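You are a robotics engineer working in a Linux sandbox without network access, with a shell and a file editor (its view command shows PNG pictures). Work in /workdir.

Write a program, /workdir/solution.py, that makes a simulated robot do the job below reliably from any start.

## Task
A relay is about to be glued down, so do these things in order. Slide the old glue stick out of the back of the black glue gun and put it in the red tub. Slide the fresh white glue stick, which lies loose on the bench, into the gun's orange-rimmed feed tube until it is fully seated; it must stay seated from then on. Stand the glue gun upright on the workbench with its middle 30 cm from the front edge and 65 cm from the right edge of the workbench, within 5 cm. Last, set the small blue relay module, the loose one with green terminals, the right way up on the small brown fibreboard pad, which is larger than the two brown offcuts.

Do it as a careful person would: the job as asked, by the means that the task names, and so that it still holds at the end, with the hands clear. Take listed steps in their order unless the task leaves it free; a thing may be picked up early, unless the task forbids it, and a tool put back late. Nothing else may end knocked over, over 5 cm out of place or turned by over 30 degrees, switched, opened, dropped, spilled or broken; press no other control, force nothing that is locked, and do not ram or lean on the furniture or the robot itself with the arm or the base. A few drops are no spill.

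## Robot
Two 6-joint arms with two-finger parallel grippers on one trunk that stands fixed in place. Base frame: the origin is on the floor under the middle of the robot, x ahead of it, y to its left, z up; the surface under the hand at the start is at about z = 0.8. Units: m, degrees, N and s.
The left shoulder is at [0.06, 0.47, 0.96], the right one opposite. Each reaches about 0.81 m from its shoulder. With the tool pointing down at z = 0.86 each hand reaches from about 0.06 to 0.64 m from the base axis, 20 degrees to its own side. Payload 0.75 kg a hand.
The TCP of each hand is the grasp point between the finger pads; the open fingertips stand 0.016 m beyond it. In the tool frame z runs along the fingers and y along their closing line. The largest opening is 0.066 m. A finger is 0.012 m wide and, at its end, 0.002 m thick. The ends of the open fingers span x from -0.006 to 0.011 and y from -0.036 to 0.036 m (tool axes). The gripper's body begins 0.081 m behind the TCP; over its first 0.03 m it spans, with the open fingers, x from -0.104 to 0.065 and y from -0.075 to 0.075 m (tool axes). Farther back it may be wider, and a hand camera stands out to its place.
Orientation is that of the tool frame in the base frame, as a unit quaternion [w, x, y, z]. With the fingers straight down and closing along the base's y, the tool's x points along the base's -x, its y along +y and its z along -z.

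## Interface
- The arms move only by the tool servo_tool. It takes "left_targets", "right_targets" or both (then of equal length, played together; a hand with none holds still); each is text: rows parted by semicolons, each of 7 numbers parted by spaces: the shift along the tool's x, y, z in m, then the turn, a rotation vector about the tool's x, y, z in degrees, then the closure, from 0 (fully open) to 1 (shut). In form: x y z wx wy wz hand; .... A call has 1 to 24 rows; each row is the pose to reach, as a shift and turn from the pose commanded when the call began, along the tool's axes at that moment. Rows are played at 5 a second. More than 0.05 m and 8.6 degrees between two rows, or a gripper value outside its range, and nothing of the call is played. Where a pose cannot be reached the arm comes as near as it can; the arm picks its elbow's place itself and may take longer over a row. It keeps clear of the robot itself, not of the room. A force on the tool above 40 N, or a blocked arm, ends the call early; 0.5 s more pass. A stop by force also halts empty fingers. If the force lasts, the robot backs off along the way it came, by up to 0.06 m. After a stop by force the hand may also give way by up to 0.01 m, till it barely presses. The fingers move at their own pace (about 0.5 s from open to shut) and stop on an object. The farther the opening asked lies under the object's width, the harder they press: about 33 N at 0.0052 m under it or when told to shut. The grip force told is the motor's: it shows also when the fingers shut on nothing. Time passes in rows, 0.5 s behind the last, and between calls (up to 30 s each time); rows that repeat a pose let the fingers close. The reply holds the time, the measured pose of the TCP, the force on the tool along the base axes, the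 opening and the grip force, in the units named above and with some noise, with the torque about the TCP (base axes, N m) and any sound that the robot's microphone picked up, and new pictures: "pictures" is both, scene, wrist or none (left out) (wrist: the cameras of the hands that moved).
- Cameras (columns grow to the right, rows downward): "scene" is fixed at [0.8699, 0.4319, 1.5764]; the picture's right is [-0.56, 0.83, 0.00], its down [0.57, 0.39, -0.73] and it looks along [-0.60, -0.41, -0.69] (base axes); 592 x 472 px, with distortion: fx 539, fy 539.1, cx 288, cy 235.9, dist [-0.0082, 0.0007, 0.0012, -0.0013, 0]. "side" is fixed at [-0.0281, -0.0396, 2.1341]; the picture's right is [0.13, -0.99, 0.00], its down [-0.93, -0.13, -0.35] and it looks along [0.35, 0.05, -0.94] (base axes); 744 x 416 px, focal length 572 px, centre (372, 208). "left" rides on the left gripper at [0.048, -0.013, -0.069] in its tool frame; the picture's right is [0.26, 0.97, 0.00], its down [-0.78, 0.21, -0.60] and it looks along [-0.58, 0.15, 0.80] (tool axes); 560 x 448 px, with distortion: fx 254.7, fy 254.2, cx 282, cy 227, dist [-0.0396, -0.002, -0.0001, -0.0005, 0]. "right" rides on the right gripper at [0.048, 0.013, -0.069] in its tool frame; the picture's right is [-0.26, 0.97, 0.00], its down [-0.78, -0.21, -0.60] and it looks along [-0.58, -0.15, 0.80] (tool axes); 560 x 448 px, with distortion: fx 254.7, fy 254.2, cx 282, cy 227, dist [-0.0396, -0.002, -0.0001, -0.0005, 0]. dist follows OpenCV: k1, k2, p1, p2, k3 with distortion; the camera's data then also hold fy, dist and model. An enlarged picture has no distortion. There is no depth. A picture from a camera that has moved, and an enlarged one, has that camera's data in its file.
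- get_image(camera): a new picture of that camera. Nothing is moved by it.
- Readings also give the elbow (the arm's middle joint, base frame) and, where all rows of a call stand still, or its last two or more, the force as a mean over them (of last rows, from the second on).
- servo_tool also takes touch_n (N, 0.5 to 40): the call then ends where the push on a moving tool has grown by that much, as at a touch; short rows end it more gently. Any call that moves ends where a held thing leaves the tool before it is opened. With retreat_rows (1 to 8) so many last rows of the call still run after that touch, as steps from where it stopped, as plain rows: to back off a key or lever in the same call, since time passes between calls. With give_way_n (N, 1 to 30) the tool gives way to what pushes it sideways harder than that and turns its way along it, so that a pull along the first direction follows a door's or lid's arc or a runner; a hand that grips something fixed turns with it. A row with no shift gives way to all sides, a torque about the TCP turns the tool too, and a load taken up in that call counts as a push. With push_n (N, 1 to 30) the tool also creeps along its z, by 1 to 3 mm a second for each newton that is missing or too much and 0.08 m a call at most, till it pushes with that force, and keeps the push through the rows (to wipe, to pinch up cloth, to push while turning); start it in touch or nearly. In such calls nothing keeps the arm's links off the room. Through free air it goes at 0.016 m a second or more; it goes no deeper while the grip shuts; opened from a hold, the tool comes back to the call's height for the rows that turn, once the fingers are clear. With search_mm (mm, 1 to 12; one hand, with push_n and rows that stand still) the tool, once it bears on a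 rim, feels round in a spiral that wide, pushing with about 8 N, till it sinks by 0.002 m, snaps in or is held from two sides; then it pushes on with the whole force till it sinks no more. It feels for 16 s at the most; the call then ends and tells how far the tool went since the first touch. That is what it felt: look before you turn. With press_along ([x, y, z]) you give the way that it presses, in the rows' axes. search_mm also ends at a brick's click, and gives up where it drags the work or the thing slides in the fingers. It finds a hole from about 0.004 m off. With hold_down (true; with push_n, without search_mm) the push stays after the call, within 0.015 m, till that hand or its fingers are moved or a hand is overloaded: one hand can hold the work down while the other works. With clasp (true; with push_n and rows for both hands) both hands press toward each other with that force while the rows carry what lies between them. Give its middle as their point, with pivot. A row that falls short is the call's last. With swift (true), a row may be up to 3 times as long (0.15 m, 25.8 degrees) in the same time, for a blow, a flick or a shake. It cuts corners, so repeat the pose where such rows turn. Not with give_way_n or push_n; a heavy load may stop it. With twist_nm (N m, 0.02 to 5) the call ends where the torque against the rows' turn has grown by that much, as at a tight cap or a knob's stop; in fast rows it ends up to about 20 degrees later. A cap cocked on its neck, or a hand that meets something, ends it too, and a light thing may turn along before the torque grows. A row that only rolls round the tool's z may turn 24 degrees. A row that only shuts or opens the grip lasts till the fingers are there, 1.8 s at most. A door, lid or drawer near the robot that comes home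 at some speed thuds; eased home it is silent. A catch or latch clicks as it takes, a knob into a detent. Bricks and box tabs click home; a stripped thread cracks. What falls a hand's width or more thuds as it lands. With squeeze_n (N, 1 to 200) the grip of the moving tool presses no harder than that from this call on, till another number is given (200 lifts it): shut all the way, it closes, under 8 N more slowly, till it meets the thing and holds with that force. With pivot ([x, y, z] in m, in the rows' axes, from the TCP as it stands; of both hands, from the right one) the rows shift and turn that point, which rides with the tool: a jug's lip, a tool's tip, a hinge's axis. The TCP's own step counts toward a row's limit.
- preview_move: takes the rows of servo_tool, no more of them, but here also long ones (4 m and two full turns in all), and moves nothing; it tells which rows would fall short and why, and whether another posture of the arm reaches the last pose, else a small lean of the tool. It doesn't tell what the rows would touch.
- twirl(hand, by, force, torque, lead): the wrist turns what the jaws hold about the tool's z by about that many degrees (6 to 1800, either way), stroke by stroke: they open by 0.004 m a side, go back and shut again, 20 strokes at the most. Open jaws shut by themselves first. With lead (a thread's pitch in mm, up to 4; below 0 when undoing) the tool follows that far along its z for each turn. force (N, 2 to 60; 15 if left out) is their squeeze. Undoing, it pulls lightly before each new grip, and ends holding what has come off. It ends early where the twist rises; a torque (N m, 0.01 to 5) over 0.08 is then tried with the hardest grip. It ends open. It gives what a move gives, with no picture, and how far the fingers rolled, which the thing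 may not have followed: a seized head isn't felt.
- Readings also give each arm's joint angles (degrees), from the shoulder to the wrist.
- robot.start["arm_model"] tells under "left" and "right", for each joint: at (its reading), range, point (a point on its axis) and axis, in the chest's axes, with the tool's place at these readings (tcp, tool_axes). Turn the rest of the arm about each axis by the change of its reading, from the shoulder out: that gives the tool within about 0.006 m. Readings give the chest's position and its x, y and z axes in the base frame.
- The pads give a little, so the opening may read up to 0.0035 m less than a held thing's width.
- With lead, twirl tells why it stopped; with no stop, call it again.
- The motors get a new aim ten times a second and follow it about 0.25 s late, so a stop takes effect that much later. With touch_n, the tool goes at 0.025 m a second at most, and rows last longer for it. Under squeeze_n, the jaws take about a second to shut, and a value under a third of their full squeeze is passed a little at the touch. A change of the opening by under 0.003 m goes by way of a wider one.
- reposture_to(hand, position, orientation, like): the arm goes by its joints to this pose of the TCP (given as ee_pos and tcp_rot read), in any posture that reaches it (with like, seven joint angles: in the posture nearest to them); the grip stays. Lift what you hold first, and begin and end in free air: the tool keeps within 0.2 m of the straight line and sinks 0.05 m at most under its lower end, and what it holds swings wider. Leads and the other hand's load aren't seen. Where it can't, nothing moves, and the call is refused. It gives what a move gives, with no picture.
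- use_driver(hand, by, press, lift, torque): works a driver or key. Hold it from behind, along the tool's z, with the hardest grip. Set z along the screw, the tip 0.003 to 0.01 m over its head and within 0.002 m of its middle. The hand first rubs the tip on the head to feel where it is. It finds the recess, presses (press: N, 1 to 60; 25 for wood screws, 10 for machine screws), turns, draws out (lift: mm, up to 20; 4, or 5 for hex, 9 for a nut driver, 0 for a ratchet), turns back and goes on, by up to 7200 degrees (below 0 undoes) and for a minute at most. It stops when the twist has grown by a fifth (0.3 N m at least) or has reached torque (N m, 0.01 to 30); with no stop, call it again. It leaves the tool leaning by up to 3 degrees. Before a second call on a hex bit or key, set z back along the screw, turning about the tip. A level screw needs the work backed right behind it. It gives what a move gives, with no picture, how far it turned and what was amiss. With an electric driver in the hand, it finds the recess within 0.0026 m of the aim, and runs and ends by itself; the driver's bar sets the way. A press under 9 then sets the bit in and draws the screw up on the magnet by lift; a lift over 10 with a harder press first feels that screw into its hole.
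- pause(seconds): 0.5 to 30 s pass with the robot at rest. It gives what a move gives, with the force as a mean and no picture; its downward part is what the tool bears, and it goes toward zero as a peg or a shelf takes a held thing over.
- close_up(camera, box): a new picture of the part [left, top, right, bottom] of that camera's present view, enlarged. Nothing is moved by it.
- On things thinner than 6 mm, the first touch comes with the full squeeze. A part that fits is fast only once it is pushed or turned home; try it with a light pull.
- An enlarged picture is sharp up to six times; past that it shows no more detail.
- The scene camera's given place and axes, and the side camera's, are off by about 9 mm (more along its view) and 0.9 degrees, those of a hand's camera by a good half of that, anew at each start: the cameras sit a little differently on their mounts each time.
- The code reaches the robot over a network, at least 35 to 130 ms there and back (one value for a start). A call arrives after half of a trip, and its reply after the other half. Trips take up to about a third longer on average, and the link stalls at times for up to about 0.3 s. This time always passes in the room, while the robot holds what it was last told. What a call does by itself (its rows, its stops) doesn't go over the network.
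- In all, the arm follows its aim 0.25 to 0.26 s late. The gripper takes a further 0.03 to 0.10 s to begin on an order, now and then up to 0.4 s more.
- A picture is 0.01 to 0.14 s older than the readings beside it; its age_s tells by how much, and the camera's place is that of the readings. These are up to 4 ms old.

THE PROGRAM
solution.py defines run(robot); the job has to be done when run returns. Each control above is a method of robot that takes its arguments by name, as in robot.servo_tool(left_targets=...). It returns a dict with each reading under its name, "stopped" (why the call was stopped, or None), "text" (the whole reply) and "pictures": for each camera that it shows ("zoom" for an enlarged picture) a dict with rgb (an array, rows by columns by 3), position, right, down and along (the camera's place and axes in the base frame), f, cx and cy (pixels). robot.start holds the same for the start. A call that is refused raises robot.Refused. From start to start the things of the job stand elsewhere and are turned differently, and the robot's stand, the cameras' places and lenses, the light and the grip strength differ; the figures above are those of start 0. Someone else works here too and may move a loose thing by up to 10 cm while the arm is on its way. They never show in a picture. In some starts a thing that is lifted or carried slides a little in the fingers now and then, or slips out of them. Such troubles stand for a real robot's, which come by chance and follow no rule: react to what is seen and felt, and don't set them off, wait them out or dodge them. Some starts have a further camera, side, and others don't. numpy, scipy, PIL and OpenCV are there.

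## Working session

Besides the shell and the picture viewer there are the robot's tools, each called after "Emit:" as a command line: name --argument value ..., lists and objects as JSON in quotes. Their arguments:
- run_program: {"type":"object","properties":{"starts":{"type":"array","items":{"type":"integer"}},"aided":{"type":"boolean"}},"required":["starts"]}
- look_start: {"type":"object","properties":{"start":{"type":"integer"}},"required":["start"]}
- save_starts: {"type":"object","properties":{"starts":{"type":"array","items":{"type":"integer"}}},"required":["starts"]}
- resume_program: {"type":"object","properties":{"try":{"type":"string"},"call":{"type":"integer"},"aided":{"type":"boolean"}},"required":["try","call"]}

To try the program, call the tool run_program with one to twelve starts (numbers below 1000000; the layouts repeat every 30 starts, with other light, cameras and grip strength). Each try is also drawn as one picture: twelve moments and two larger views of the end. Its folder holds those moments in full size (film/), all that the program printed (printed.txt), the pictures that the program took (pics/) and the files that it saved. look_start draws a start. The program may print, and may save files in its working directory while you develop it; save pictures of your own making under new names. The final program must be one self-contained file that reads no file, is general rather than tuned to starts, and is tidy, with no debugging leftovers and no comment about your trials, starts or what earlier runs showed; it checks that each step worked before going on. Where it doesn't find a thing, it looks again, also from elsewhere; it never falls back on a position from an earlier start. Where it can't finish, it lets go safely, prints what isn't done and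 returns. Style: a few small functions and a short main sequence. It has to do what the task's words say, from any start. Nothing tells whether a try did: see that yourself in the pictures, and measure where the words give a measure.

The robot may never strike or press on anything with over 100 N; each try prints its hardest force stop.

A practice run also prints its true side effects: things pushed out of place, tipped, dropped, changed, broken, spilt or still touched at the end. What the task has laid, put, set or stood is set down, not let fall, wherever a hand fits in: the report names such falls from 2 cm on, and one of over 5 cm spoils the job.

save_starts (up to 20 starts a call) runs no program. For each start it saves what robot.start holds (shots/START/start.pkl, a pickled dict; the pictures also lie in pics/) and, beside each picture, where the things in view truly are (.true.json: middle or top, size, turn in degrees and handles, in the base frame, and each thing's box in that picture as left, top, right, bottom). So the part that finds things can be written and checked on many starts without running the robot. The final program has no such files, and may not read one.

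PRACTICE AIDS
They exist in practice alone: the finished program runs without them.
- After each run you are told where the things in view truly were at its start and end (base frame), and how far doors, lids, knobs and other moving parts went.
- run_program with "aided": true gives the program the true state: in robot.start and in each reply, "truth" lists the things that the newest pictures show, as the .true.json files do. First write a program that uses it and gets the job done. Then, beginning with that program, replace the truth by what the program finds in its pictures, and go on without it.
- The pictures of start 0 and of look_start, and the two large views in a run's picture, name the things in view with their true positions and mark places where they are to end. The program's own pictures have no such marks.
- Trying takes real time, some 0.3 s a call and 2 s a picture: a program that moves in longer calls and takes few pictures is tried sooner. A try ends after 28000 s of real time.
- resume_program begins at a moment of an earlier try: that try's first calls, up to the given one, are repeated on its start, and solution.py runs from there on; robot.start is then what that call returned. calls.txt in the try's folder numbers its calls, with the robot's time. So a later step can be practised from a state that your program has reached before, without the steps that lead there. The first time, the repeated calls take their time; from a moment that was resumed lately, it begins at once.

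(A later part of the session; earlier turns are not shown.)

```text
truly, at the start (base frame, m): hot glue stick middle [0.621, 0.096, 0.904], turned 113.0 degrees; spent cell tub middle [0.413, -0.206, 0.82], turned 25.0 degrees; hot glue stick middle [0.33, 0.007, 0.804], turned 84.0 degrees; glue gun feed tube top [0.608, 0.125, 0.866], turned -96.0 degrees; glue gun middle [0.619, 0.101, 0.86], turned 113.0 degrees; workbench middle [0.67, 0.21, 0.4], turned -90.0 degrees; relay module middle [0.276, 0.026, 0.808], turned 29.0 degrees; fibreboard mounting pad middle [0.351, 0.182, 0.803], turned 32.0 degrees; test button middle [0.566, -0.239, 0.823], slid to -0.0 (shut 0.0, open 0.002); cell tester middle [0.579, -0.21, 0.815], turned -90.0 degrees; wired circuit board middle [0.61, 0.7, 0.81], turned -84.0 degrees; heatproof board middle [0.61, 0.69, 0.802], turned -90.0 degrees; cap middle [0.365, -0.5, 0.929], turned -90.0 degrees
truly, at the end (base frame, m): hot glue stick middle [0.412, -0.209, 0.806], turned 173.0 degrees; spent cell tub middle [0.413, -0.206, 0.82], turned 25.0 degrees; hot glue stick middle [0.517, -0.029, 0.903], turned 178.0 degrees; glue gun feed tube top [0.485, -0.029, 0.864], turned -30.0 degrees; glue gun middle [0.512, -0.029, 0.858], turned 179.0 degrees; workbench middle [0.67, 0.21, 0.4], turned -90.0 degrees; relay module middle [0.351, 0.182, 0.814], turned -12.0 degrees; fibreboard mounting pad middle [0.351, 0.182, 0.803], turned 32.0 degrees; cap middle [0.365, -0.5, 0.929], turned -90.0 degrees; bottle of rinse water middle [0.365, -0.5, 0.868], turned -90.0 degrees; flux cleaning toothbrush middle [0.275, -0.55, 0.808], turned -82.0 degrees; lab beaker middle [0.38, -0.605, 0.847], turned -90.0 degrees; load switch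 middle [0.538, 0.4, 0.824], turned to -12.0 degrees (shut -12.0, open 12.0); charge switch middle [0.538, 0.355, 0.824], turned to -12.0 degrees (shut -12.0, open 12.0); fibreboard offcut middle [0.53, 0.55, 0.801], turned -20.0 degrees; speed dial middle [0.538, 0.305, 0.829], turned to 0.0 degrees (shut 0.0, open 240.0)
truly, parts that move: test button slides from 0 (shut) to 2 (open) mm: -0 at the start, -0 to -0 on the way, -0 at the end; load switch turns from -12 (shut) to 12 (open) degrees: -12 at the start, -12 to -12 on the way, -12 at the end; charge switch turns from -12 (shut) to 12 (open) degrees: -12 at the start, -12 to -12 on the way, -12 at the end; speed dial turns from 0 (shut) to 240 (open) degrees: 0 at the start, 0 to 0 on the way, 0 at the end; fan test button slides from 0 (shut) to 2 (open) mm: -0 at the start, -0 to -0 on the way, -0 at the end; glue gun trigger turns from 0 (shut) to 16 (open) degrees: -0 at the start, -0 to -0 on the way, -0 at the end; tester bay spring slides from -2 (shut) to 1 (open) mm: -1.6 at the start, -1.6 to -1.6 on the way, -1.6 at the end; centre holder bay spring slides from -2 (shut) to 1 (open) mm: -0.1 at the start, -0.1 to -0.1 on the way, -0.1 at the end

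start 69016: the program ran to its end; ended at 316 s after 196 calls; force stops 0; side effects: none; picture: runs/028_start69016/film.png
truly, at the start (base frame, m): hot glue stick middle [0.621, 0.146, 0.904], turned 113.0 degrees; spent cell tub middle [0.402, -0.215, 0.82], turned 121.0 degrees; hot glue stick middle [0.46, 0.02, 0.804], turned -81.0 degrees; glue gun feed tube top [0.608, 0.175, 0.866], turned -96.0 degrees; glue gun middle [0.619, 0.151, 0.86], turned 113.0 degrees; workbench middle [0.67, 0.26, 0.4], turned -90.0 degrees; relay module middle [0.383, 0.102, 0.808], turned -23.0 degrees; fibreboard mounting pad middle [0.421, 0.285, 0.803], turned -97.0 degrees; test button middle [0.566, -0.189, 0.823], slid to -0.0 (shut 0.0, open 0.002); cell tester middle [0.579, -0.16, 0.815], turned -90.0 degrees; cap middle [0.365, -0.45, 0.929], turned -90.0 degrees; fan test button middle [0.538, 0.298, 0.825], slid to -0.0 (shut 0.0, open 0.002); glue gun trigger middle [0.618, 0.152, 0.839], turned to -0.0 degrees (shut 0.0, open 16.0); speed dial middle [0.538, 0.355, 0.829], turned to 0.0 degrees (shut 0.0, open 240.0)
truly, at the end (base frame, m): hot glue stick middle [0.418, 0.009, 0.903], turned 178.0 degrees; spent cell tub middle [0.402, -0.215, 0.82], turned 121.0 degrees; hot glue stick middle [0.311, -0.068, 0.803], turned -60.0 degrees; glue gun feed tube top [0.387, 0.011, 0.864], turned -31.0 degrees; glue gun middle [0.413, 0.01, 0.858], turned 178.0 degrees; workbench middle [0.67, 0.26, 0.4], turned -90.0 degrees; relay module middle [0.383, 0.102, 0.808], turned -23.0 degrees; fibreboard mounting pad middle [0.421, 0.285, 0.803], turned -97.0 degrees; cap middle [0.365, -0.45, 0.929], turned -90.0 degrees; bottle of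 rinse water middle [0.365, -0.45, 0.868], turned -90.0 degrees; lab beaker middle [0.38, -0.555, 0.847], turned -90.0 degrees; flux cleaning toothbrush middle [0.275, -0.5, 0.808], turned -82.0 degrees; load switch middle [0.538, 0.45, 0.824], turned to -12.0 degrees (shut -12.0, open 12.0); charge switch middle [0.538, 0.405, 0.824], turned to -12.0 degrees (shut -12.0, open 12.0); speed dial middle [0.538, 0.355, 0.829], turned to 0.0 degrees (shut 0.0, open 240.0); fan test button middle [0.538, 0.298, 0.825], slid to -0.0 (shut 0.0, open 0.002)
truly, parts that move: test button slides from 0 (shut) to 2 (open) mm: -0 at the start, -0 to -0 on the way, -0 at the end; fan test button slides from 0 (shut) to 2 (open) mm: -0 at the start, -0 to -0 on the way, -0 at the end; glue gun trigger turns from 0 (shut) to 16 (open) degrees: -0 at the start, -0 to -0 on the way, -0 at the end; speed dial turns from 0 (shut) to 240 (open) degrees: 0 at the start, 0 to 0 on the way, 0 at the end; load switch turns from -12 (shut) to 12 (open) degrees: -12 at the start, -12 to -12 on the way, -12 at the end; charge switch turns from -12 (shut) to 12 (open) degrees: -12 at the start, -12 to -12 on the way, -12 at the end; tester bay spring slides from -2 (shut) to 1 (open) mm: -1.6 at the start, -1.6 to -1.6 on the way, -1.6 at the end; front holder bay spring slides from -2 (shut) to 1 (open) mm: -0.1 at the start, -0.1 to -0.1 on the way, -0.1 at the end
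While trying to bring the glue gun within reach of both hands: the glue gun is no longer where it was
While trying to bring the glue gun within reach of both hands: the glue gun is no longer where it was
While trying to bring the glue gun within reach of both hands: the glue gun is no longer where it was
While trying to bring the glue gun within reach of both hands: the glue gun is no longer where it was
While trying to bring the glue gun within reach of both hands: the glue gun is no longer where it was
While trying to bring the glue gun within reach of both hands: the glue gun is no longer where it was
While trying to bring the glue gun within reach of both hands: the glue gun is no longer where it was
Not done: bring the glue gun within reach of both hands
Not done: slide the old stick out of the gun and put it in the tub
Not done: slide the fresh stick into the feed tube until it is seated
Not done: stand the glue gun at its place with the fresh stick still seated
Not done: set the relay the right way up on the pad

start 81027: the program ran to its end; ended at 615 s after 372 calls; force stops 0; side effects: none; picture: runs/028_start81027/film.png
truly, at the start (base frame, m): hot glue stick middle [0.621, 0.046, 0.904], turned 113.0 degrees; spent cell tub middle [0.36, -0.257, 0.82], turned 0.0 degrees; hot glue stick middle [0.373, -0.121, 0.804], turned 89.0 degrees; glue gun feed tube top [0.608, 0.075, 0.866], turned -96.0 degrees; glue gun middle [0.619, 0.051, 0.86], turned 113.0 degrees; workbench middle [0.67, 0.16, 0.4], turned -90.0 degrees; relay module middle [0.284, -0.153, 0.808], turned -95.0 degrees; fibreboard mounting pad middle [0.362, 0.041, 0.803], turned -79.0 degrees; test button middle [0.566, -0.289, 0.823], slid to -0.0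 (shut 0.0, open 0.002); cell tester middle [0.579, -0.26, 0.815], turned -90.0 degrees; wired circuit board middle [0.61, 0.65, 0.81], turned -84.0 degrees; fibreboard offcut middle [0.53, 0.5, 0.801], turned -20.0 degrees; heatproof board middle [0.61, 0.64, 0.802], turned -90.0 degrees; cap middle [0.365, -0.55, 0.929], turned -90.0 degrees; reel of solder middle [0.628, 0.81, 0.814], turned -90.0 degrees; bottle of rinse water middle [0.365, -0.55, 0.868], turned -90.0 degrees
truly, at the end (base frame, m): hot glue stick middle [0.358, -0.262, 0.806], turned 149.0 degrees; spent cell tub middle [0.359, -0.256, 0.82], turned 0.0 degrees; hot glue stick middle [0.518, -0.078, 0.903], turned -178.0 degrees; glue gun feed tube top [0.486, -0.079, 0.864], turned -27.0 degrees; glue gun middle [0.513, -0.078, 0.858], turned -179.0 degrees; workbench middle [0.67, 0.16, 0.4], turned -90.0 degrees; relay module middle [0.36, 0.041, 0.814], turned -31.0 degrees; fibreboard mounting pad middle [0.362, 0.041, 0.803], turned -78.0 degrees; cap middle [0.365, -0.55, 0.929], turned -90.0 degrees; bottle of rinse water middle [0.365, -0.55, 0.868], turned -90.0 degrees; flux cleaning toothbrush middle [0.275, -0.6, 0.808], turned -82.0 degrees; lab beaker middle [0.38, -0.655, 0.847], turned -90.0 degrees; fibreboard offcut middle [0.53, 0.5, 0.801], turned -20.0 degrees; load switch middle [0.538, 0.35, 0.824], turned to -12.0 degrees (shut -12.0, open 12.0); charge switch middle [0.538, 0.305, 0.824], turned to -12.0 degrees (shut -12.0, open 12.0); speed dial middle [0.538, 0.255, 0.829], turned to 0.0 degrees (shut 0.0, open 240.0)
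truly, parts that move: test button slides from 0 (shut) to 2 (open) mm: -0 at the start, -0 to -0 on the way, -0 at the end; load switch turns from -12 (shut) to 12 (open) degrees: -12 at the start, -12 to -12 on the way, -12 at the end; charge switch turns from -12 (shut) to 12 (open) degrees: -12 at the start, -12 to -12 on the way, -12 at the end; speed dial turns from 0 (shut) to 240 (open) degrees: 0 at the start, 0 to 0 on the way, 0 at the end; fan test button slides from 0 (shut) to 2 (open) mm: -0 at the start, -0 to -0 on the way, -0 at the end; glue gun trigger turns from 0 (shut) to 16 (open) degrees: -0 at the start, -0 to -0 on the way, -0 at the end; centre holder bay spring slides from -2 (shut) to 1 (open) mm: -0.1 at the start, -0.1 to -0.1 on the way, -0.1 at the end; front holder bay spring slides from -2 (shut) to 1 (open) mm: -0.1 at the start, -0.1 to -0.1 on the way, -0.1 at the end

start 93029: the program ran to its end; ended at 580 s after 346 calls; force stops 0; side effects: none; picture: runs/028_start93029/film.png
truly, at the start (base frame, m): hot glue stick middle [0.621, 0.096, 0.904], turned 113.0 degrees; spent cell tub middle [0.278, -0.198, 0.82], turned -75.0 degrees; hot glue stick middle [0.413, -0.096, 0.804], turned 83.0 degrees; glue gun feed tube top [0.608, 0.125, 0.866], turned -96.0 degrees; glue gun middle [0.619, 0.101, 0.86], turned 113.0 degrees; workbench middle [0.67, 0.21, 0.4], turned -90.0 degrees; relay module middle [0.255, 0.036, 0.808], turned 101.0 degrees; fibreboard mounting pad middle [0.282, 0.129, 0.803], turned -97.0 degrees; fan test button middle [0.538, 0.248, 0.825], slid to -0.0 (shut 0.0, open 0.002); speed dial middle [0.538, 0.305, 0.829], turned to 0.0 degrees (shut 0.0, open 240.0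); red motor wire middle [0.607, 0.243, 0.838]; charge switch middle [0.538, 0.355, 0.824], turned to -12.0 degrees (shut -12.0, open 12.0); glue gun trigger middle [0.618, 0.102, 0.839], turned to -0.0 degrees (shut 0.0, open 16.0); battery board middle [0.59, 0.285, 0.822], turned -90.0 degrees; black battery wire middle [0.626, 0.248, 0.831]; black current sensor link wire middle [0.612, 0.24, 0.81]
truly, at the end (base frame, m): hot glue stick middle [0.278, -0.2, 0.806], turned 74.0 degrees; spent cell tub middle [0.278, -0.198, 0.82], turned -75.0 degrees; hot glue stick middle [0.517, -0.026, 0.903], turned 180.0 degrees; glue gun feed tube top [0.486, -0.026, 0.864], turned -29.0 degrees; glue gun middle [0.512, -0.026, 0.858], turned -180.0 degrees; workbench middle [0.67, 0.21, 0.4], turned -90.0 degrees; relay module middle [0.281, 0.13, 0.814], turned 82.0 degrees; fibreboard mounting pad middle [0.282, 0.129, 0.803], turned -97.0 degrees; cap middle [0.365, -0.5, 0.929], turned -90.0 degrees; bottle of rinse water middle [0.365, -0.5, 0.868], turned -90.0 degrees; flux cleaning toothbrush middle [0.275, -0.55, 0.808], turned -82.0 degrees; lab beaker middle [0.38, -0.605, 0.847], turned -90.0 degrees; load switch middle [0.538, 0.4, 0.824], turned to -12.0 degrees (shut -12.0, open 12.0); charge switch middle [0.538, 0.355, 0.824], turned to -12.0 degrees (shut -12.0, open 12.0); fibreboard offcut middle [0.53, 0.55, 0.801], turned -20.0 degrees; speed dial middle [0.538, 0.305, 0.829], turned to 0.0 degrees (shut 0.0, open 240.0)
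truly, parts that move: fan test button slides from 0 (shut) to 2 (open) mm: -0 at the start, -0 to -0 on the way, -0 at the end; speed dial turns from 0 (shut) to 240 (open) degrees: 0 at the start, 0 to 0 on the way, 0 at the end; charge switch turns from -12 (shut) to 12 (open) degrees: -12 at the start, -12 to -12 on the way, -12 at the end; glue gun trigger turns from 0 (shut) to 16 (open) degrees: -0 at the start, -0 to -0 on the way, -0 at the end; load switch turns from -12 (shut) to 12 (open) degrees: -12 at the start, -12 to -12 on the way, -12 at the end; test button slides from 0 (shut) to 2 (open) mm: -0 at the start, -0 to -0 on the way, -0 at the end; back holder bay spring slides from -2 (shut) to 1 (open) mm: -0.1 at the start, -0.1 to -0.1 on the way, -0.1 at the end; tester bay spring slides from -2 (shut) to 1 (open) mm: -1.6 at the start, -1.6 to -1.6 on the way, -1.6 at the end

start 105002: the program ran to its end; ended at 577 s after 324 calls; force stops 0; side effects: none; picture: runs/028_start105002/film.png
truly, at the start (base frame, m): hot glue stick middle [0.621, 0.046, 0.904], turned 113.0 degrees; spent cell tub middle [0.312, -0.344, 0.82], turned -142.0 degrees; hot glue stick middle [0.309, -0.018, 0.804], turned 147.0 degrees; glue gun feed tube top [0.608, 0.075, 0.866], turned -96.0 degrees; glue gun middle [0.619, 0.051, 0.86], turned 113.0 degrees; workbench middle [0.67, 0.16, 0.4], turned -90.0 degrees; relay module middle [0.303, -0.147, 0.808], turned -106.0 degrees; fibreboard mounting pad middle [0.421, 0.189, 0.803], turned 91.0 degrees; fan test button middle [0.538, 0.198, 0.825], slid to -0.0 (shut 0.0, open 0.002); speed dial middle [0.538, 0.255, 0.829], turned to 0.0 degrees (shut 0.0, open 240.0); red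 motor wire middle [0.607, 0.193, 0.838]; glue gun trigger middle [0.618, 0.052, 0.839], turned to -0.0 degrees (shut 0.0, open 16.0); charge switch middle [0.538, 0.305, 0.824], turned to -12.0 degrees (shut -12.0, open 12.0); battery board middle [0.59, 0.235, 0.822], turned -90.0 degrees; black battery wire middle [0.626, 0.198, 0.831]; lithium cell with the torn sleeve middle [0.626, 0.126, 0.814], turned 92.0 degrees
truly, at the end (base frame, m): hot glue stick middle [0.313, -0.342, 0.806], turned 5.0 degrees; spent cell tub middle [0.312, -0.344, 0.82], turned -142.0 degrees; hot glue stick middle [0.516, -0.082, 0.903], turned -1.0 degrees; glue gun feed tube top [0.485, -0.081, 0.864], turned -30.0 degrees; glue gun middle [0.511, -0.082, 0.858], turned 179.0 degrees; workbench middle [0.67, 0.16, 0.4], turned -90.0 degrees; relay module middle [0.418, 0.184, 0.814], turned -57.0 degrees; fibreboard mounting pad middle [0.421, 0.189, 0.803], turned 91.0 degrees; cap middle [0.365, -0.55, 0.929], turned -90.0 degrees; bottle of rinse water middle [0.365, -0.55, 0.868], turned -90.0 degrees; flux cleaning toothbrush middle [0.275, -0.6, 0.808], turned -82.0 degrees; lab beaker middle [0.38, -0.655, 0.847], turned -90.0 degrees; load switch middle [0.538, 0.35, 0.824], turned to -12.0 degrees (shut -12.0, open 12.0); fibreboard offcut middle [0.53, 0.5, 0.801], turned -20.0 degrees; charge switch middle [0.538, 0.305, 0.824], turned to -12.0 degrees (shut -12.0, open 12.0); speed dial middle [0.538, 0.255, 0.829], turned to 0.0 degrees (shut 0.0, open 240.0)
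truly, parts that move: fan test button slides from 0 (shut) to 2 (open) mm: -0 at the start, -0 to -0 on the way, -0 at the end; speed dial turns from 0 (shut) to 240 (open) degrees: 0 at the start, 0 to 0 on the way, 0 at the end; glue gun trigger turns from 0 (shut) to 16 (open) degrees: -0 at the start, -0 to -0 on the way, -0 at the end; charge switch turns from -12 (shut) to 12 (open) degrees: -12 at the start, -12 to -12 on the way, -12 at the end; test button slides from 0 (shut) to 2 (open) mm: -0 at the start, -0 to -0 on the way, -0 at the end; load switch turns from -12 (shut) to 12 (open) degrees: -12 at the start, -12 to -12 on the way, -12 at the end; centre holder bay spring slides from -2 (shut) to 1 (open) mm: -0.1 at the start, -0.1 to -0.1 on the way, -0.1 at the end; back holder bay spring slides from -2 (shut) to 1 (open) mm: -0.1 at the start, -0.1 to -0.1 on the way, -0.1 at the end

start 117008: the program ran to its end; ended at 622 s after 362 calls; force stops 0; side effects: none; picture: runs/028_start117008/film.png
truly, at the start (base frame, m): hot glue stick middle [0.621, 0.046, 0.904], turned 113.0 degrees; spent cell tub middle [0.314, -0.297, 0.82], turned -92.0 degrees; hot glue stick middle [0.464, -0.044, 0.804], turned 113.0 degrees; glue gun feed tube top [0.608, 0.075, 0.866], turned -96.0 degrees; glue gun middle [0.619, 0.051, 0.86], turned 113.0 degrees; workbench middle [0.67, 0.16, 0.4], turned -90.0 degrees; relay module middle [0.366, 0.039, 0.808], turned -67.0 degrees; fibreboard mounting pad middle [0.424, 0.189, 0.803], turned -90.0 degrees; test button middle [0.566, -0.289, 0.823], slid to -0.0 (shut 0.0, open 0.002); cell tester middle [0.58, -0.26, 0.815], turned -90.0 degrees; wired circuit board middle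 [0.61, 0.65, 0.81], turned -84.0 degrees; heatproof board middle [0.61, 0.64, 0.802], turned -90.0 degrees; fibreboard offcut middle [0.53, 0.5, 0.801], turned -20.0 degrees; reel of solder middle [0.628, 0.81, 0.814], turned -90.0 degrees; cap middle [0.365, -0.55, 0.929], turned -90.0 degrees; glue gun trigger middle [0.618, 0.052, 0.839], turned to -0.0 degrees (shut 0.0, open 16.0)
truly, at the end (base frame, m): hot glue stick middle [0.316, -0.296, 0.806], turned 56.0 degrees; spent cell tub middle [0.315, -0.296, 0.82], turned -92.0 degrees; hot glue stick middle [0.514, -0.081, 0.903], turned 177.0 degrees; glue gun feed tube top [0.483, -0.079, 0.864], turned -32.0 degrees; glue gun middle [0.509, -0.081, 0.858], turned 177.0 degrees; workbench middle [0.67, 0.16, 0.4], turned -90.0 degrees; relay module middle [0.429, 0.183, 0.814], turned -60.0 degrees; fibreboard mounting pad middle [0.424, 0.189, 0.803], turned -90.0 degrees; cap middle [0.365, -0.55, 0.929], turned -90.0 degrees; bottle of rinse water middle [0.365, -0.55, 0.868], turned -90.0 degrees; flux cleaning toothbrush middle [0.275, -0.6, 0.808], turned -82.0 degrees; lab beaker middle [0.38, -0.655, 0.847], turned -90.0 degrees; load switch middle [0.538, 0.35, 0.824], turned to -12.0 degrees (shut -12.0, open 12.0); fibreboard offcut middle [0.53, 0.5, 0.801], turned -20.0 degrees; charge switch middle [0.538, 0.305, 0.824], turned to -12.0 degrees (shut -12.0, open 12.0); speed dial middle [0.538, 0.255, 0.829], turned to 0.0 degrees (shut 0.0, open 240.0)
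truly, parts that move: test button slides from 0 (shut) to 2 (open) mm: -0 at the start, -0 to -0 on the way, -0 at the end; glue gun trigger turns from 0 (shut) to 16 (open) degrees: -0 at the start, -0 to -0 on the way, -0 at the end; load switch turns from -12 (shut) to 12 (open) degrees: -12 at the start, -12 to -12 on the way, -12 at the end; charge switch turns from -12 (shut) to 12 (open) degrees: -12 at the start, -12 to -12 on the way, -12 at the end; speed dial turns from 0 (shut) to 240 (open) degrees: 0 at the start, 0 to 0 on the way, 0 at the end; fan test button slides from 0 (shut) to 2 (open) mm: -0 at the start, -0 to -0 on the way, -0 at the end; tester bay spring slides from -2 (shut) to 1 (open) mm: -1.6 at the start, -1.6 to -1.6 on the way, -1.6 at the end; centre holder bay spring slides from -2 (shut) to 1 (open) mm: -0.1 at the start, -0.1 to -0.1 on the way, -0.1 at the end

start 129004: the program ran to its end; ended at 601 s after 355 calls; force stops 0; side effects: none; picture: runs/028_start129004/film.png
truly, at the start (base frame, m): hot glue stick middle [0.621, 0.096, 0.904], turned 113.0 degrees; spent cell tub middle [0.361, -0.151, 0.82], turned -176.0 degrees; hot glue stick middle [0.46, 0.026, 0.804], turned -44.0 degrees; glue gun feed tube top [0.608, 0.125, 0.866], turned -96.0 degrees; glue gun middle [0.619, 0.101, 0.86], turned 113.0 degrees; workbench middle [0.67, 0.21, 0.4], turned -90.0 degrees; relay module middle [0.297, 0.076, 0.808], turned 143.0 degrees; fibreboard mounting pad middle [0.416, 0.149, 0.803], turned -150.0 degrees; fan test button middle [0.538, 0.248, 0.825], slid to -0.0 (shut 0.0, open 0.002); test button middle [0.566, -0.239, 0.823], slid to -0.0 (shut 0.0, open 0.002); cell tester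 middle [0.579, -0.21, 0.815], turned -90.0 degrees; speed dial middle [0.538, 0.305, 0.829], turned to 0.0 degrees (shut 0.0, open 240.0); red motor wire middle [0.607, 0.243, 0.838]; glue gun trigger middle [0.618, 0.102, 0.839], turned to -0.0 degrees (shut 0.0, open 16.0); charge switch middle [0.538, 0.355, 0.824], turned to -12.0 degrees (shut -12.0, open 12.0); battery board middle [0.59, 0.285, 0.822], turned -90.0 degrees
truly, at the end (base frame, m): hot glue stick middle [0.361, -0.153, 0.806], turned 152.0 degrees; spent cell tub middle [0.361, -0.151, 0.82], turned -176.0 degrees; hot glue stick middle [0.515, -0.035, 0.903], turned -1.0 degrees; glue gun feed tube top [0.484, -0.035, 0.864], turned -29.0 degrees; glue gun middle [0.51, -0.035, 0.858], turned 179.0 degrees; workbench middle [0.67, 0.21, 0.4], turned -90.0 degrees; relay module middle [0.418, 0.147, 0.814], turned 178.0 degrees; fibreboard mounting pad middle [0.416, 0.149, 0.803], turned -150.0 degrees; cap middle [0.365, -0.5, 0.929], turned -90.0 degrees; bottle of rinse water middle [0.365, -0.5, 0.868], turned -90.0 degrees; flux cleaning toothbrush middle [0.275, -0.55, 0.808], turned -82.0 degrees; lab beaker middle [0.38, -0.605, 0.847], turned -90.0 degrees; load switch middle [0.538, 0.4, 0.824], turned to -12.0 degrees (shut -12.0, open 12.0); charge switch middle [0.538, 0.355, 0.824], turned to -12.0 degrees (shut -12.0, open 12.0); fibreboard offcut middle [0.53, 0.55, 0.801], turned -20.0 degrees; speed dial middle [0.538, 0.305, 0.829], turned to 0.0 degrees (shut 0.0, open 240.0)
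truly, parts that move: fan test button slides from 0 (shut) to 2 (open) mm: -0 at the start, -0 to -0 on the way, -0 at the end; test button slides from 0 (shut) to 2 (open) mm: -0 at the start, -0 to -0 on the way, -0 at the end; speed dial turns from 0 (shut) to 240 (open) degrees: 0 at the start, 0 to 0 on the way, 0 at the end; glue gun trigger turns from 0 (shut) to 16 (open) degrees: -0 at the start, -0 to -0 on the way, -0 at the end; charge switch turns from -12 (shut) to 12 (open) degrees: -12 at the start, -12 to -12 on the way, -12 at the end; load switch turns from -12 (shut) to 12 (open) degrees: -12 at the start, -12 to -12 on the way, -12 at the end; back holder bay spring slides from -2 (shut) to 1 (open) mm: -0.1 at the start, -0.1 to -0.1 on the way, -0.1 at the end; tester bay spring slides from -2 (shut) to 1 (open) mm: -1.6 at the start, -1.6 to -1.6 on the way, -1.6 at the end

start 141019: the program ran to its end; ended at 682 s after 388 calls; force stops 0; side effects: none; picture: runs/028_start141019/film.png
truly, at the start (base frame, m): hot glue stick middle [0.621, 0.096, 0.904], turned 113.0 degrees; spent cell tub middle [0.442, -0.2, 0.82], turned -134.0 degrees; hot glue stick middle [0.33, 0.016, 0.804], turned -19.0 degrees; glue gun feed tube top [0.608, 0.125, 0.866], turned -96.0 degrees; glue gun middle [0.619, 0.101, 0.86], turned 113.0 degrees; workbench middle [0.67, 0.21, 0.4], turned -90.0 degrees; relay module middle [0.333, -0.104, 0.808], turned 26.0 degrees; fibreboard mounting pad middle [0.367, 0.218, 0.803], turned -45.0 degrees; test button middle [0.566, -0.239, 0.823], slid to -0.0 (shut 0.0, open 0.002); cell tester middle [0.58, -0.21, 0.815], turned -90.0 degrees; fan test button middle [0.538, 0.248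, 0.825], slid to -0.0 (shut 0.0, open 0.002); tester bay spring middle [0.605, -0.242, 0.822], slid to -0.0016 (shut -0.002, open 0.001); cap middle [0.365, -0.5, 0.929], turned -90.0 degrees; speed dial middle [0.538, 0.305, 0.829], turned to 0.0 degrees (shut 0.0, open 240.0); charge switch middle [0.538, 0.355, 0.824], turned to -12.0 degrees (shut -12.0, open 12.0); red motor wire middle [0.607, 0.243, 0.838]
truly, at the end (base frame, m): hot glue stick middle [0.433, -0.202, 0.806], turned -100.0 degrees; spent cell tub middle [0.442, -0.2, 0.82], turned -134.0 degrees; hot glue stick middle [0.516, -0.028, 0.903], turned 178.0 degrees; glue gun feed tube top [0.485, -0.027, 0.864], turned -30.0 degrees; glue gun middle [0.511, -0.028, 0.858], turned 179.0 degrees; workbench middle [0.67, 0.21, 0.4], turned -90.0 degrees; relay module middle [0.366, 0.22, 0.814], turned 134.0 degrees; fibreboard mounting pad middle [0.367, 0.218, 0.803], turned -45.0 degrees; cap middle [0.365, -0.5, 0.929], turned -90.0 degrees; bottle of rinse water middle [0.365, -0.5, 0.868], turned -90.0 degrees; flux cleaning toothbrush middle [0.275, -0.55, 0.808], turned -82.0 degrees; lab beaker middle [0.38, -0.605, 0.847], turned -90.0 degrees; load switch middle [0.538, 0.4, 0.824], turned to -12.0 degrees (shut -12.0, open 12.0); charge switch middle [0.538, 0.355, 0.824], turned to -12.0 degrees (shut -12.0, open 12.0); fibreboard offcut middle [0.53, 0.55, 0.801], turned -20.0 degrees; speed dial middle [0.538, 0.305, 0.829], turned to 0.0 degrees (shut 0.0, open 240.0)
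truly, parts that move: test button slides from 0 (shut) to 2 (open) mm: -0 at the start, -0 to -0 on the way, -0 at the end; fan test button slides from 0 (shut) to 2 (open) mm: -0 at the start, -0 to -0 on the way, -0 at the end; tester bay spring slides from -2 (shut) to 1 (open) mm: -1.6 at the start, -1.6 to -1.6 on the way, -1.6 at the end; speed dial turns from 0 (shut) to 240 (open) degrees: 0 at the start, 0 to 0 on the way, 0 at the end; charge switch turns from -12 (shut) to 12 (open) degrees: -12 at the start, -12 to -12 on the way, -12 at the end; load switch turns from -12 (shut) to 12 (open) degrees: -12 at the start, -12 to -12 on the way, -12 at the end; glue gun trigger turns from 0 (shut) to 16 (open) degrees: -0 at the start, -0 to -0 on the way, -0 at the end; back holder bay spring slides from -2 (shut) to 1 (open) mm: -0.1 at the start, -0.1 to -0.1 on the way, -0.1 at the end
While trying to set the relay the right way up on the pad: the relay is not before the fingers

start 153025: the program ran to its end; ended at 631 s after 372 calls; force stops 0; side effects: none; picture: runs/028_start153025/film.png
truly, at the start (base frame, m): hot glue stick middle [0.621, 0.096, 0.904], turned 113.0 degrees; spent cell tub middle [0.37, -0.244, 0.82], turned -167.0 degrees; hot glue stick middle [0.414, -0.029, 0.804], turned -166.0 degrees; glue gun feed tube top [0.608, 0.125, 0.866], turned -96.0 degrees; glue gun middle [0.619, 0.101, 0.86], turned 113.0 degrees; workbench middle [0.67, 0.21, 0.4], turned -90.0 degrees; relay module middle [0.343, 0.085, 0.808], turned 9.0 degrees; fibreboard mounting pad middle [0.418, 0.268, 0.803], turned -121.0 degrees; fan test button middle [0.538, 0.248, 0.825], slid to -0.0 (shut 0.0, open 0.002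); speed dial middle [0.538, 0.305, 0.829], turned to 0.0 degrees (shut 0.0, open 240.0); red motor wire middle [0.607, 0.243, 0.838]; glue gun trigger middle [0.618, 0.102, 0.839], turned to -0.0 degrees (shut 0.0, open 16.0); charge switch middle [0.538, 0.355, 0.824], turned to -12.0 degrees (shut -12.0, open 12.0); battery board middle [0.59, 0.285, 0.822], turned -90.0 degrees; lithium cell with the torn sleeve middle [0.626, 0.176, 0.814], turned 92.0 degrees; black battery wire middle [0.626, 0.247, 0.831]
truly, at the end (base frame, m): hot glue stick middle [0.374, -0.247, 0.806], turned -19.0 degrees; spent cell tub middle [0.37, -0.244, 0.82], turned -167.0 degrees; hot glue stick middle [0.516, -0.032, 0.903], turned -7.0 degrees; glue gun feed tube top [0.485, -0.029, 0.864], turned -35.0 degrees; glue gun middle [0.511, -0.032, 0.858], turned 174.0 degrees; workbench middle [0.67, 0.21, 0.4], turned -90.0 degrees; relay module middle [0.418, 0.27, 0.814], turned 177.0 degrees; fibreboard mounting pad middle [0.418, 0.268, 0.803], turned -121.0 degrees; cap middle [0.365, -0.5, 0.929], turned -90.0 degrees; bottle of rinse water middle [0.365, -0.5, 0.868], turned -90.0 degrees; flux cleaning toothbrush middle [0.275, -0.55, 0.808], turned -82.0 degrees; lab beaker middle [0.38, -0.605, 0.847], turned -90.0 degrees; load switch middle [0.538, 0.4, 0.824], turned to -12.0 degrees (shut -12.0, open 12.0); charge switch middle [0.538, 0.355, 0.824], turned to -12.0 degrees (shut -12.0, open 12.0); fibreboard offcut middle [0.53, 0.55, 0.801], turned -20.0 degrees; speed dial middle [0.538, 0.305, 0.829], turned to 0.0 degrees (shut 0.0, open 240.0)
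truly, parts that move: fan test button slides from 0 (shut) to 2 (open) mm: -0 at the start, -0 to -0 on the way, -0 at the end; speed dial turns from 0 (shut) to 240 (open) degrees: 0 at the start, 0 to 0 on the way, 0 at the end; glue gun trigger turns from 0 (shut) to 16 (open) degrees: -0 at the start, -0 to -0 on the way, -0 at the end; charge switch turns from -12 (shut) to 12 (open) degrees: -12 at the start, -12 to -12 on the way, -12 at the end; load switch turns from -12 (shut) to 12 (open) degrees: -12 at the start, -12 to -12 on the way, -12 at the end; test button slides from 0 (shut) to 2 (open) mm: -0 at the start, -0 to -0 on the way, -0 at the end; back holder bay spring slides from -2 (shut) to 1 (open) mm: -0.1 at the start, -0.1 to -0.1 on the way, -0.1 at the end; tester bay spring slides from -2 (shut) to 1 (open) mm: -1.6 at the start, -1.6 to -1.6 on the way, -1.6 at the end
While trying to set the relay the right way up on the pad: the relay is not before the fingers
```

```bash
cd /workdir; ls; ls runs 2>/dev/null | tail -30; wc -l src/*.py solution.py
```

```text
__pycache__
dev
final.py
final_v1.py
final_v2.py
mk.sh
mont.py
mp.py
old
old2
old3
pics
runs
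shots
show.py
solution.py
src
start0
v.png
v1.png
v2.png
024_start3000
024_start4021
024_start5012
024_start6003
024_start7024
024_start8015
024_start9006
025_start4021
025_start5012
025_start7024
025_start8015
026_start11018
026_start112
026_start4021
026_start5012
027_start109
027_start113
027_start3000
028_start105002
028_start117008
028_start129004
028_start141019
028_start153025
028_start21012
028_start33013
028_start45014
028_start57015
028_start69016
028_start81027
028_start93029
   124 src/a_head.py
   242 src/b_arm.py
   184 src/c_things.py
    52 src/d_sight.py
   552 src/e_job.py
  1131 solution.py
  2285 total
```

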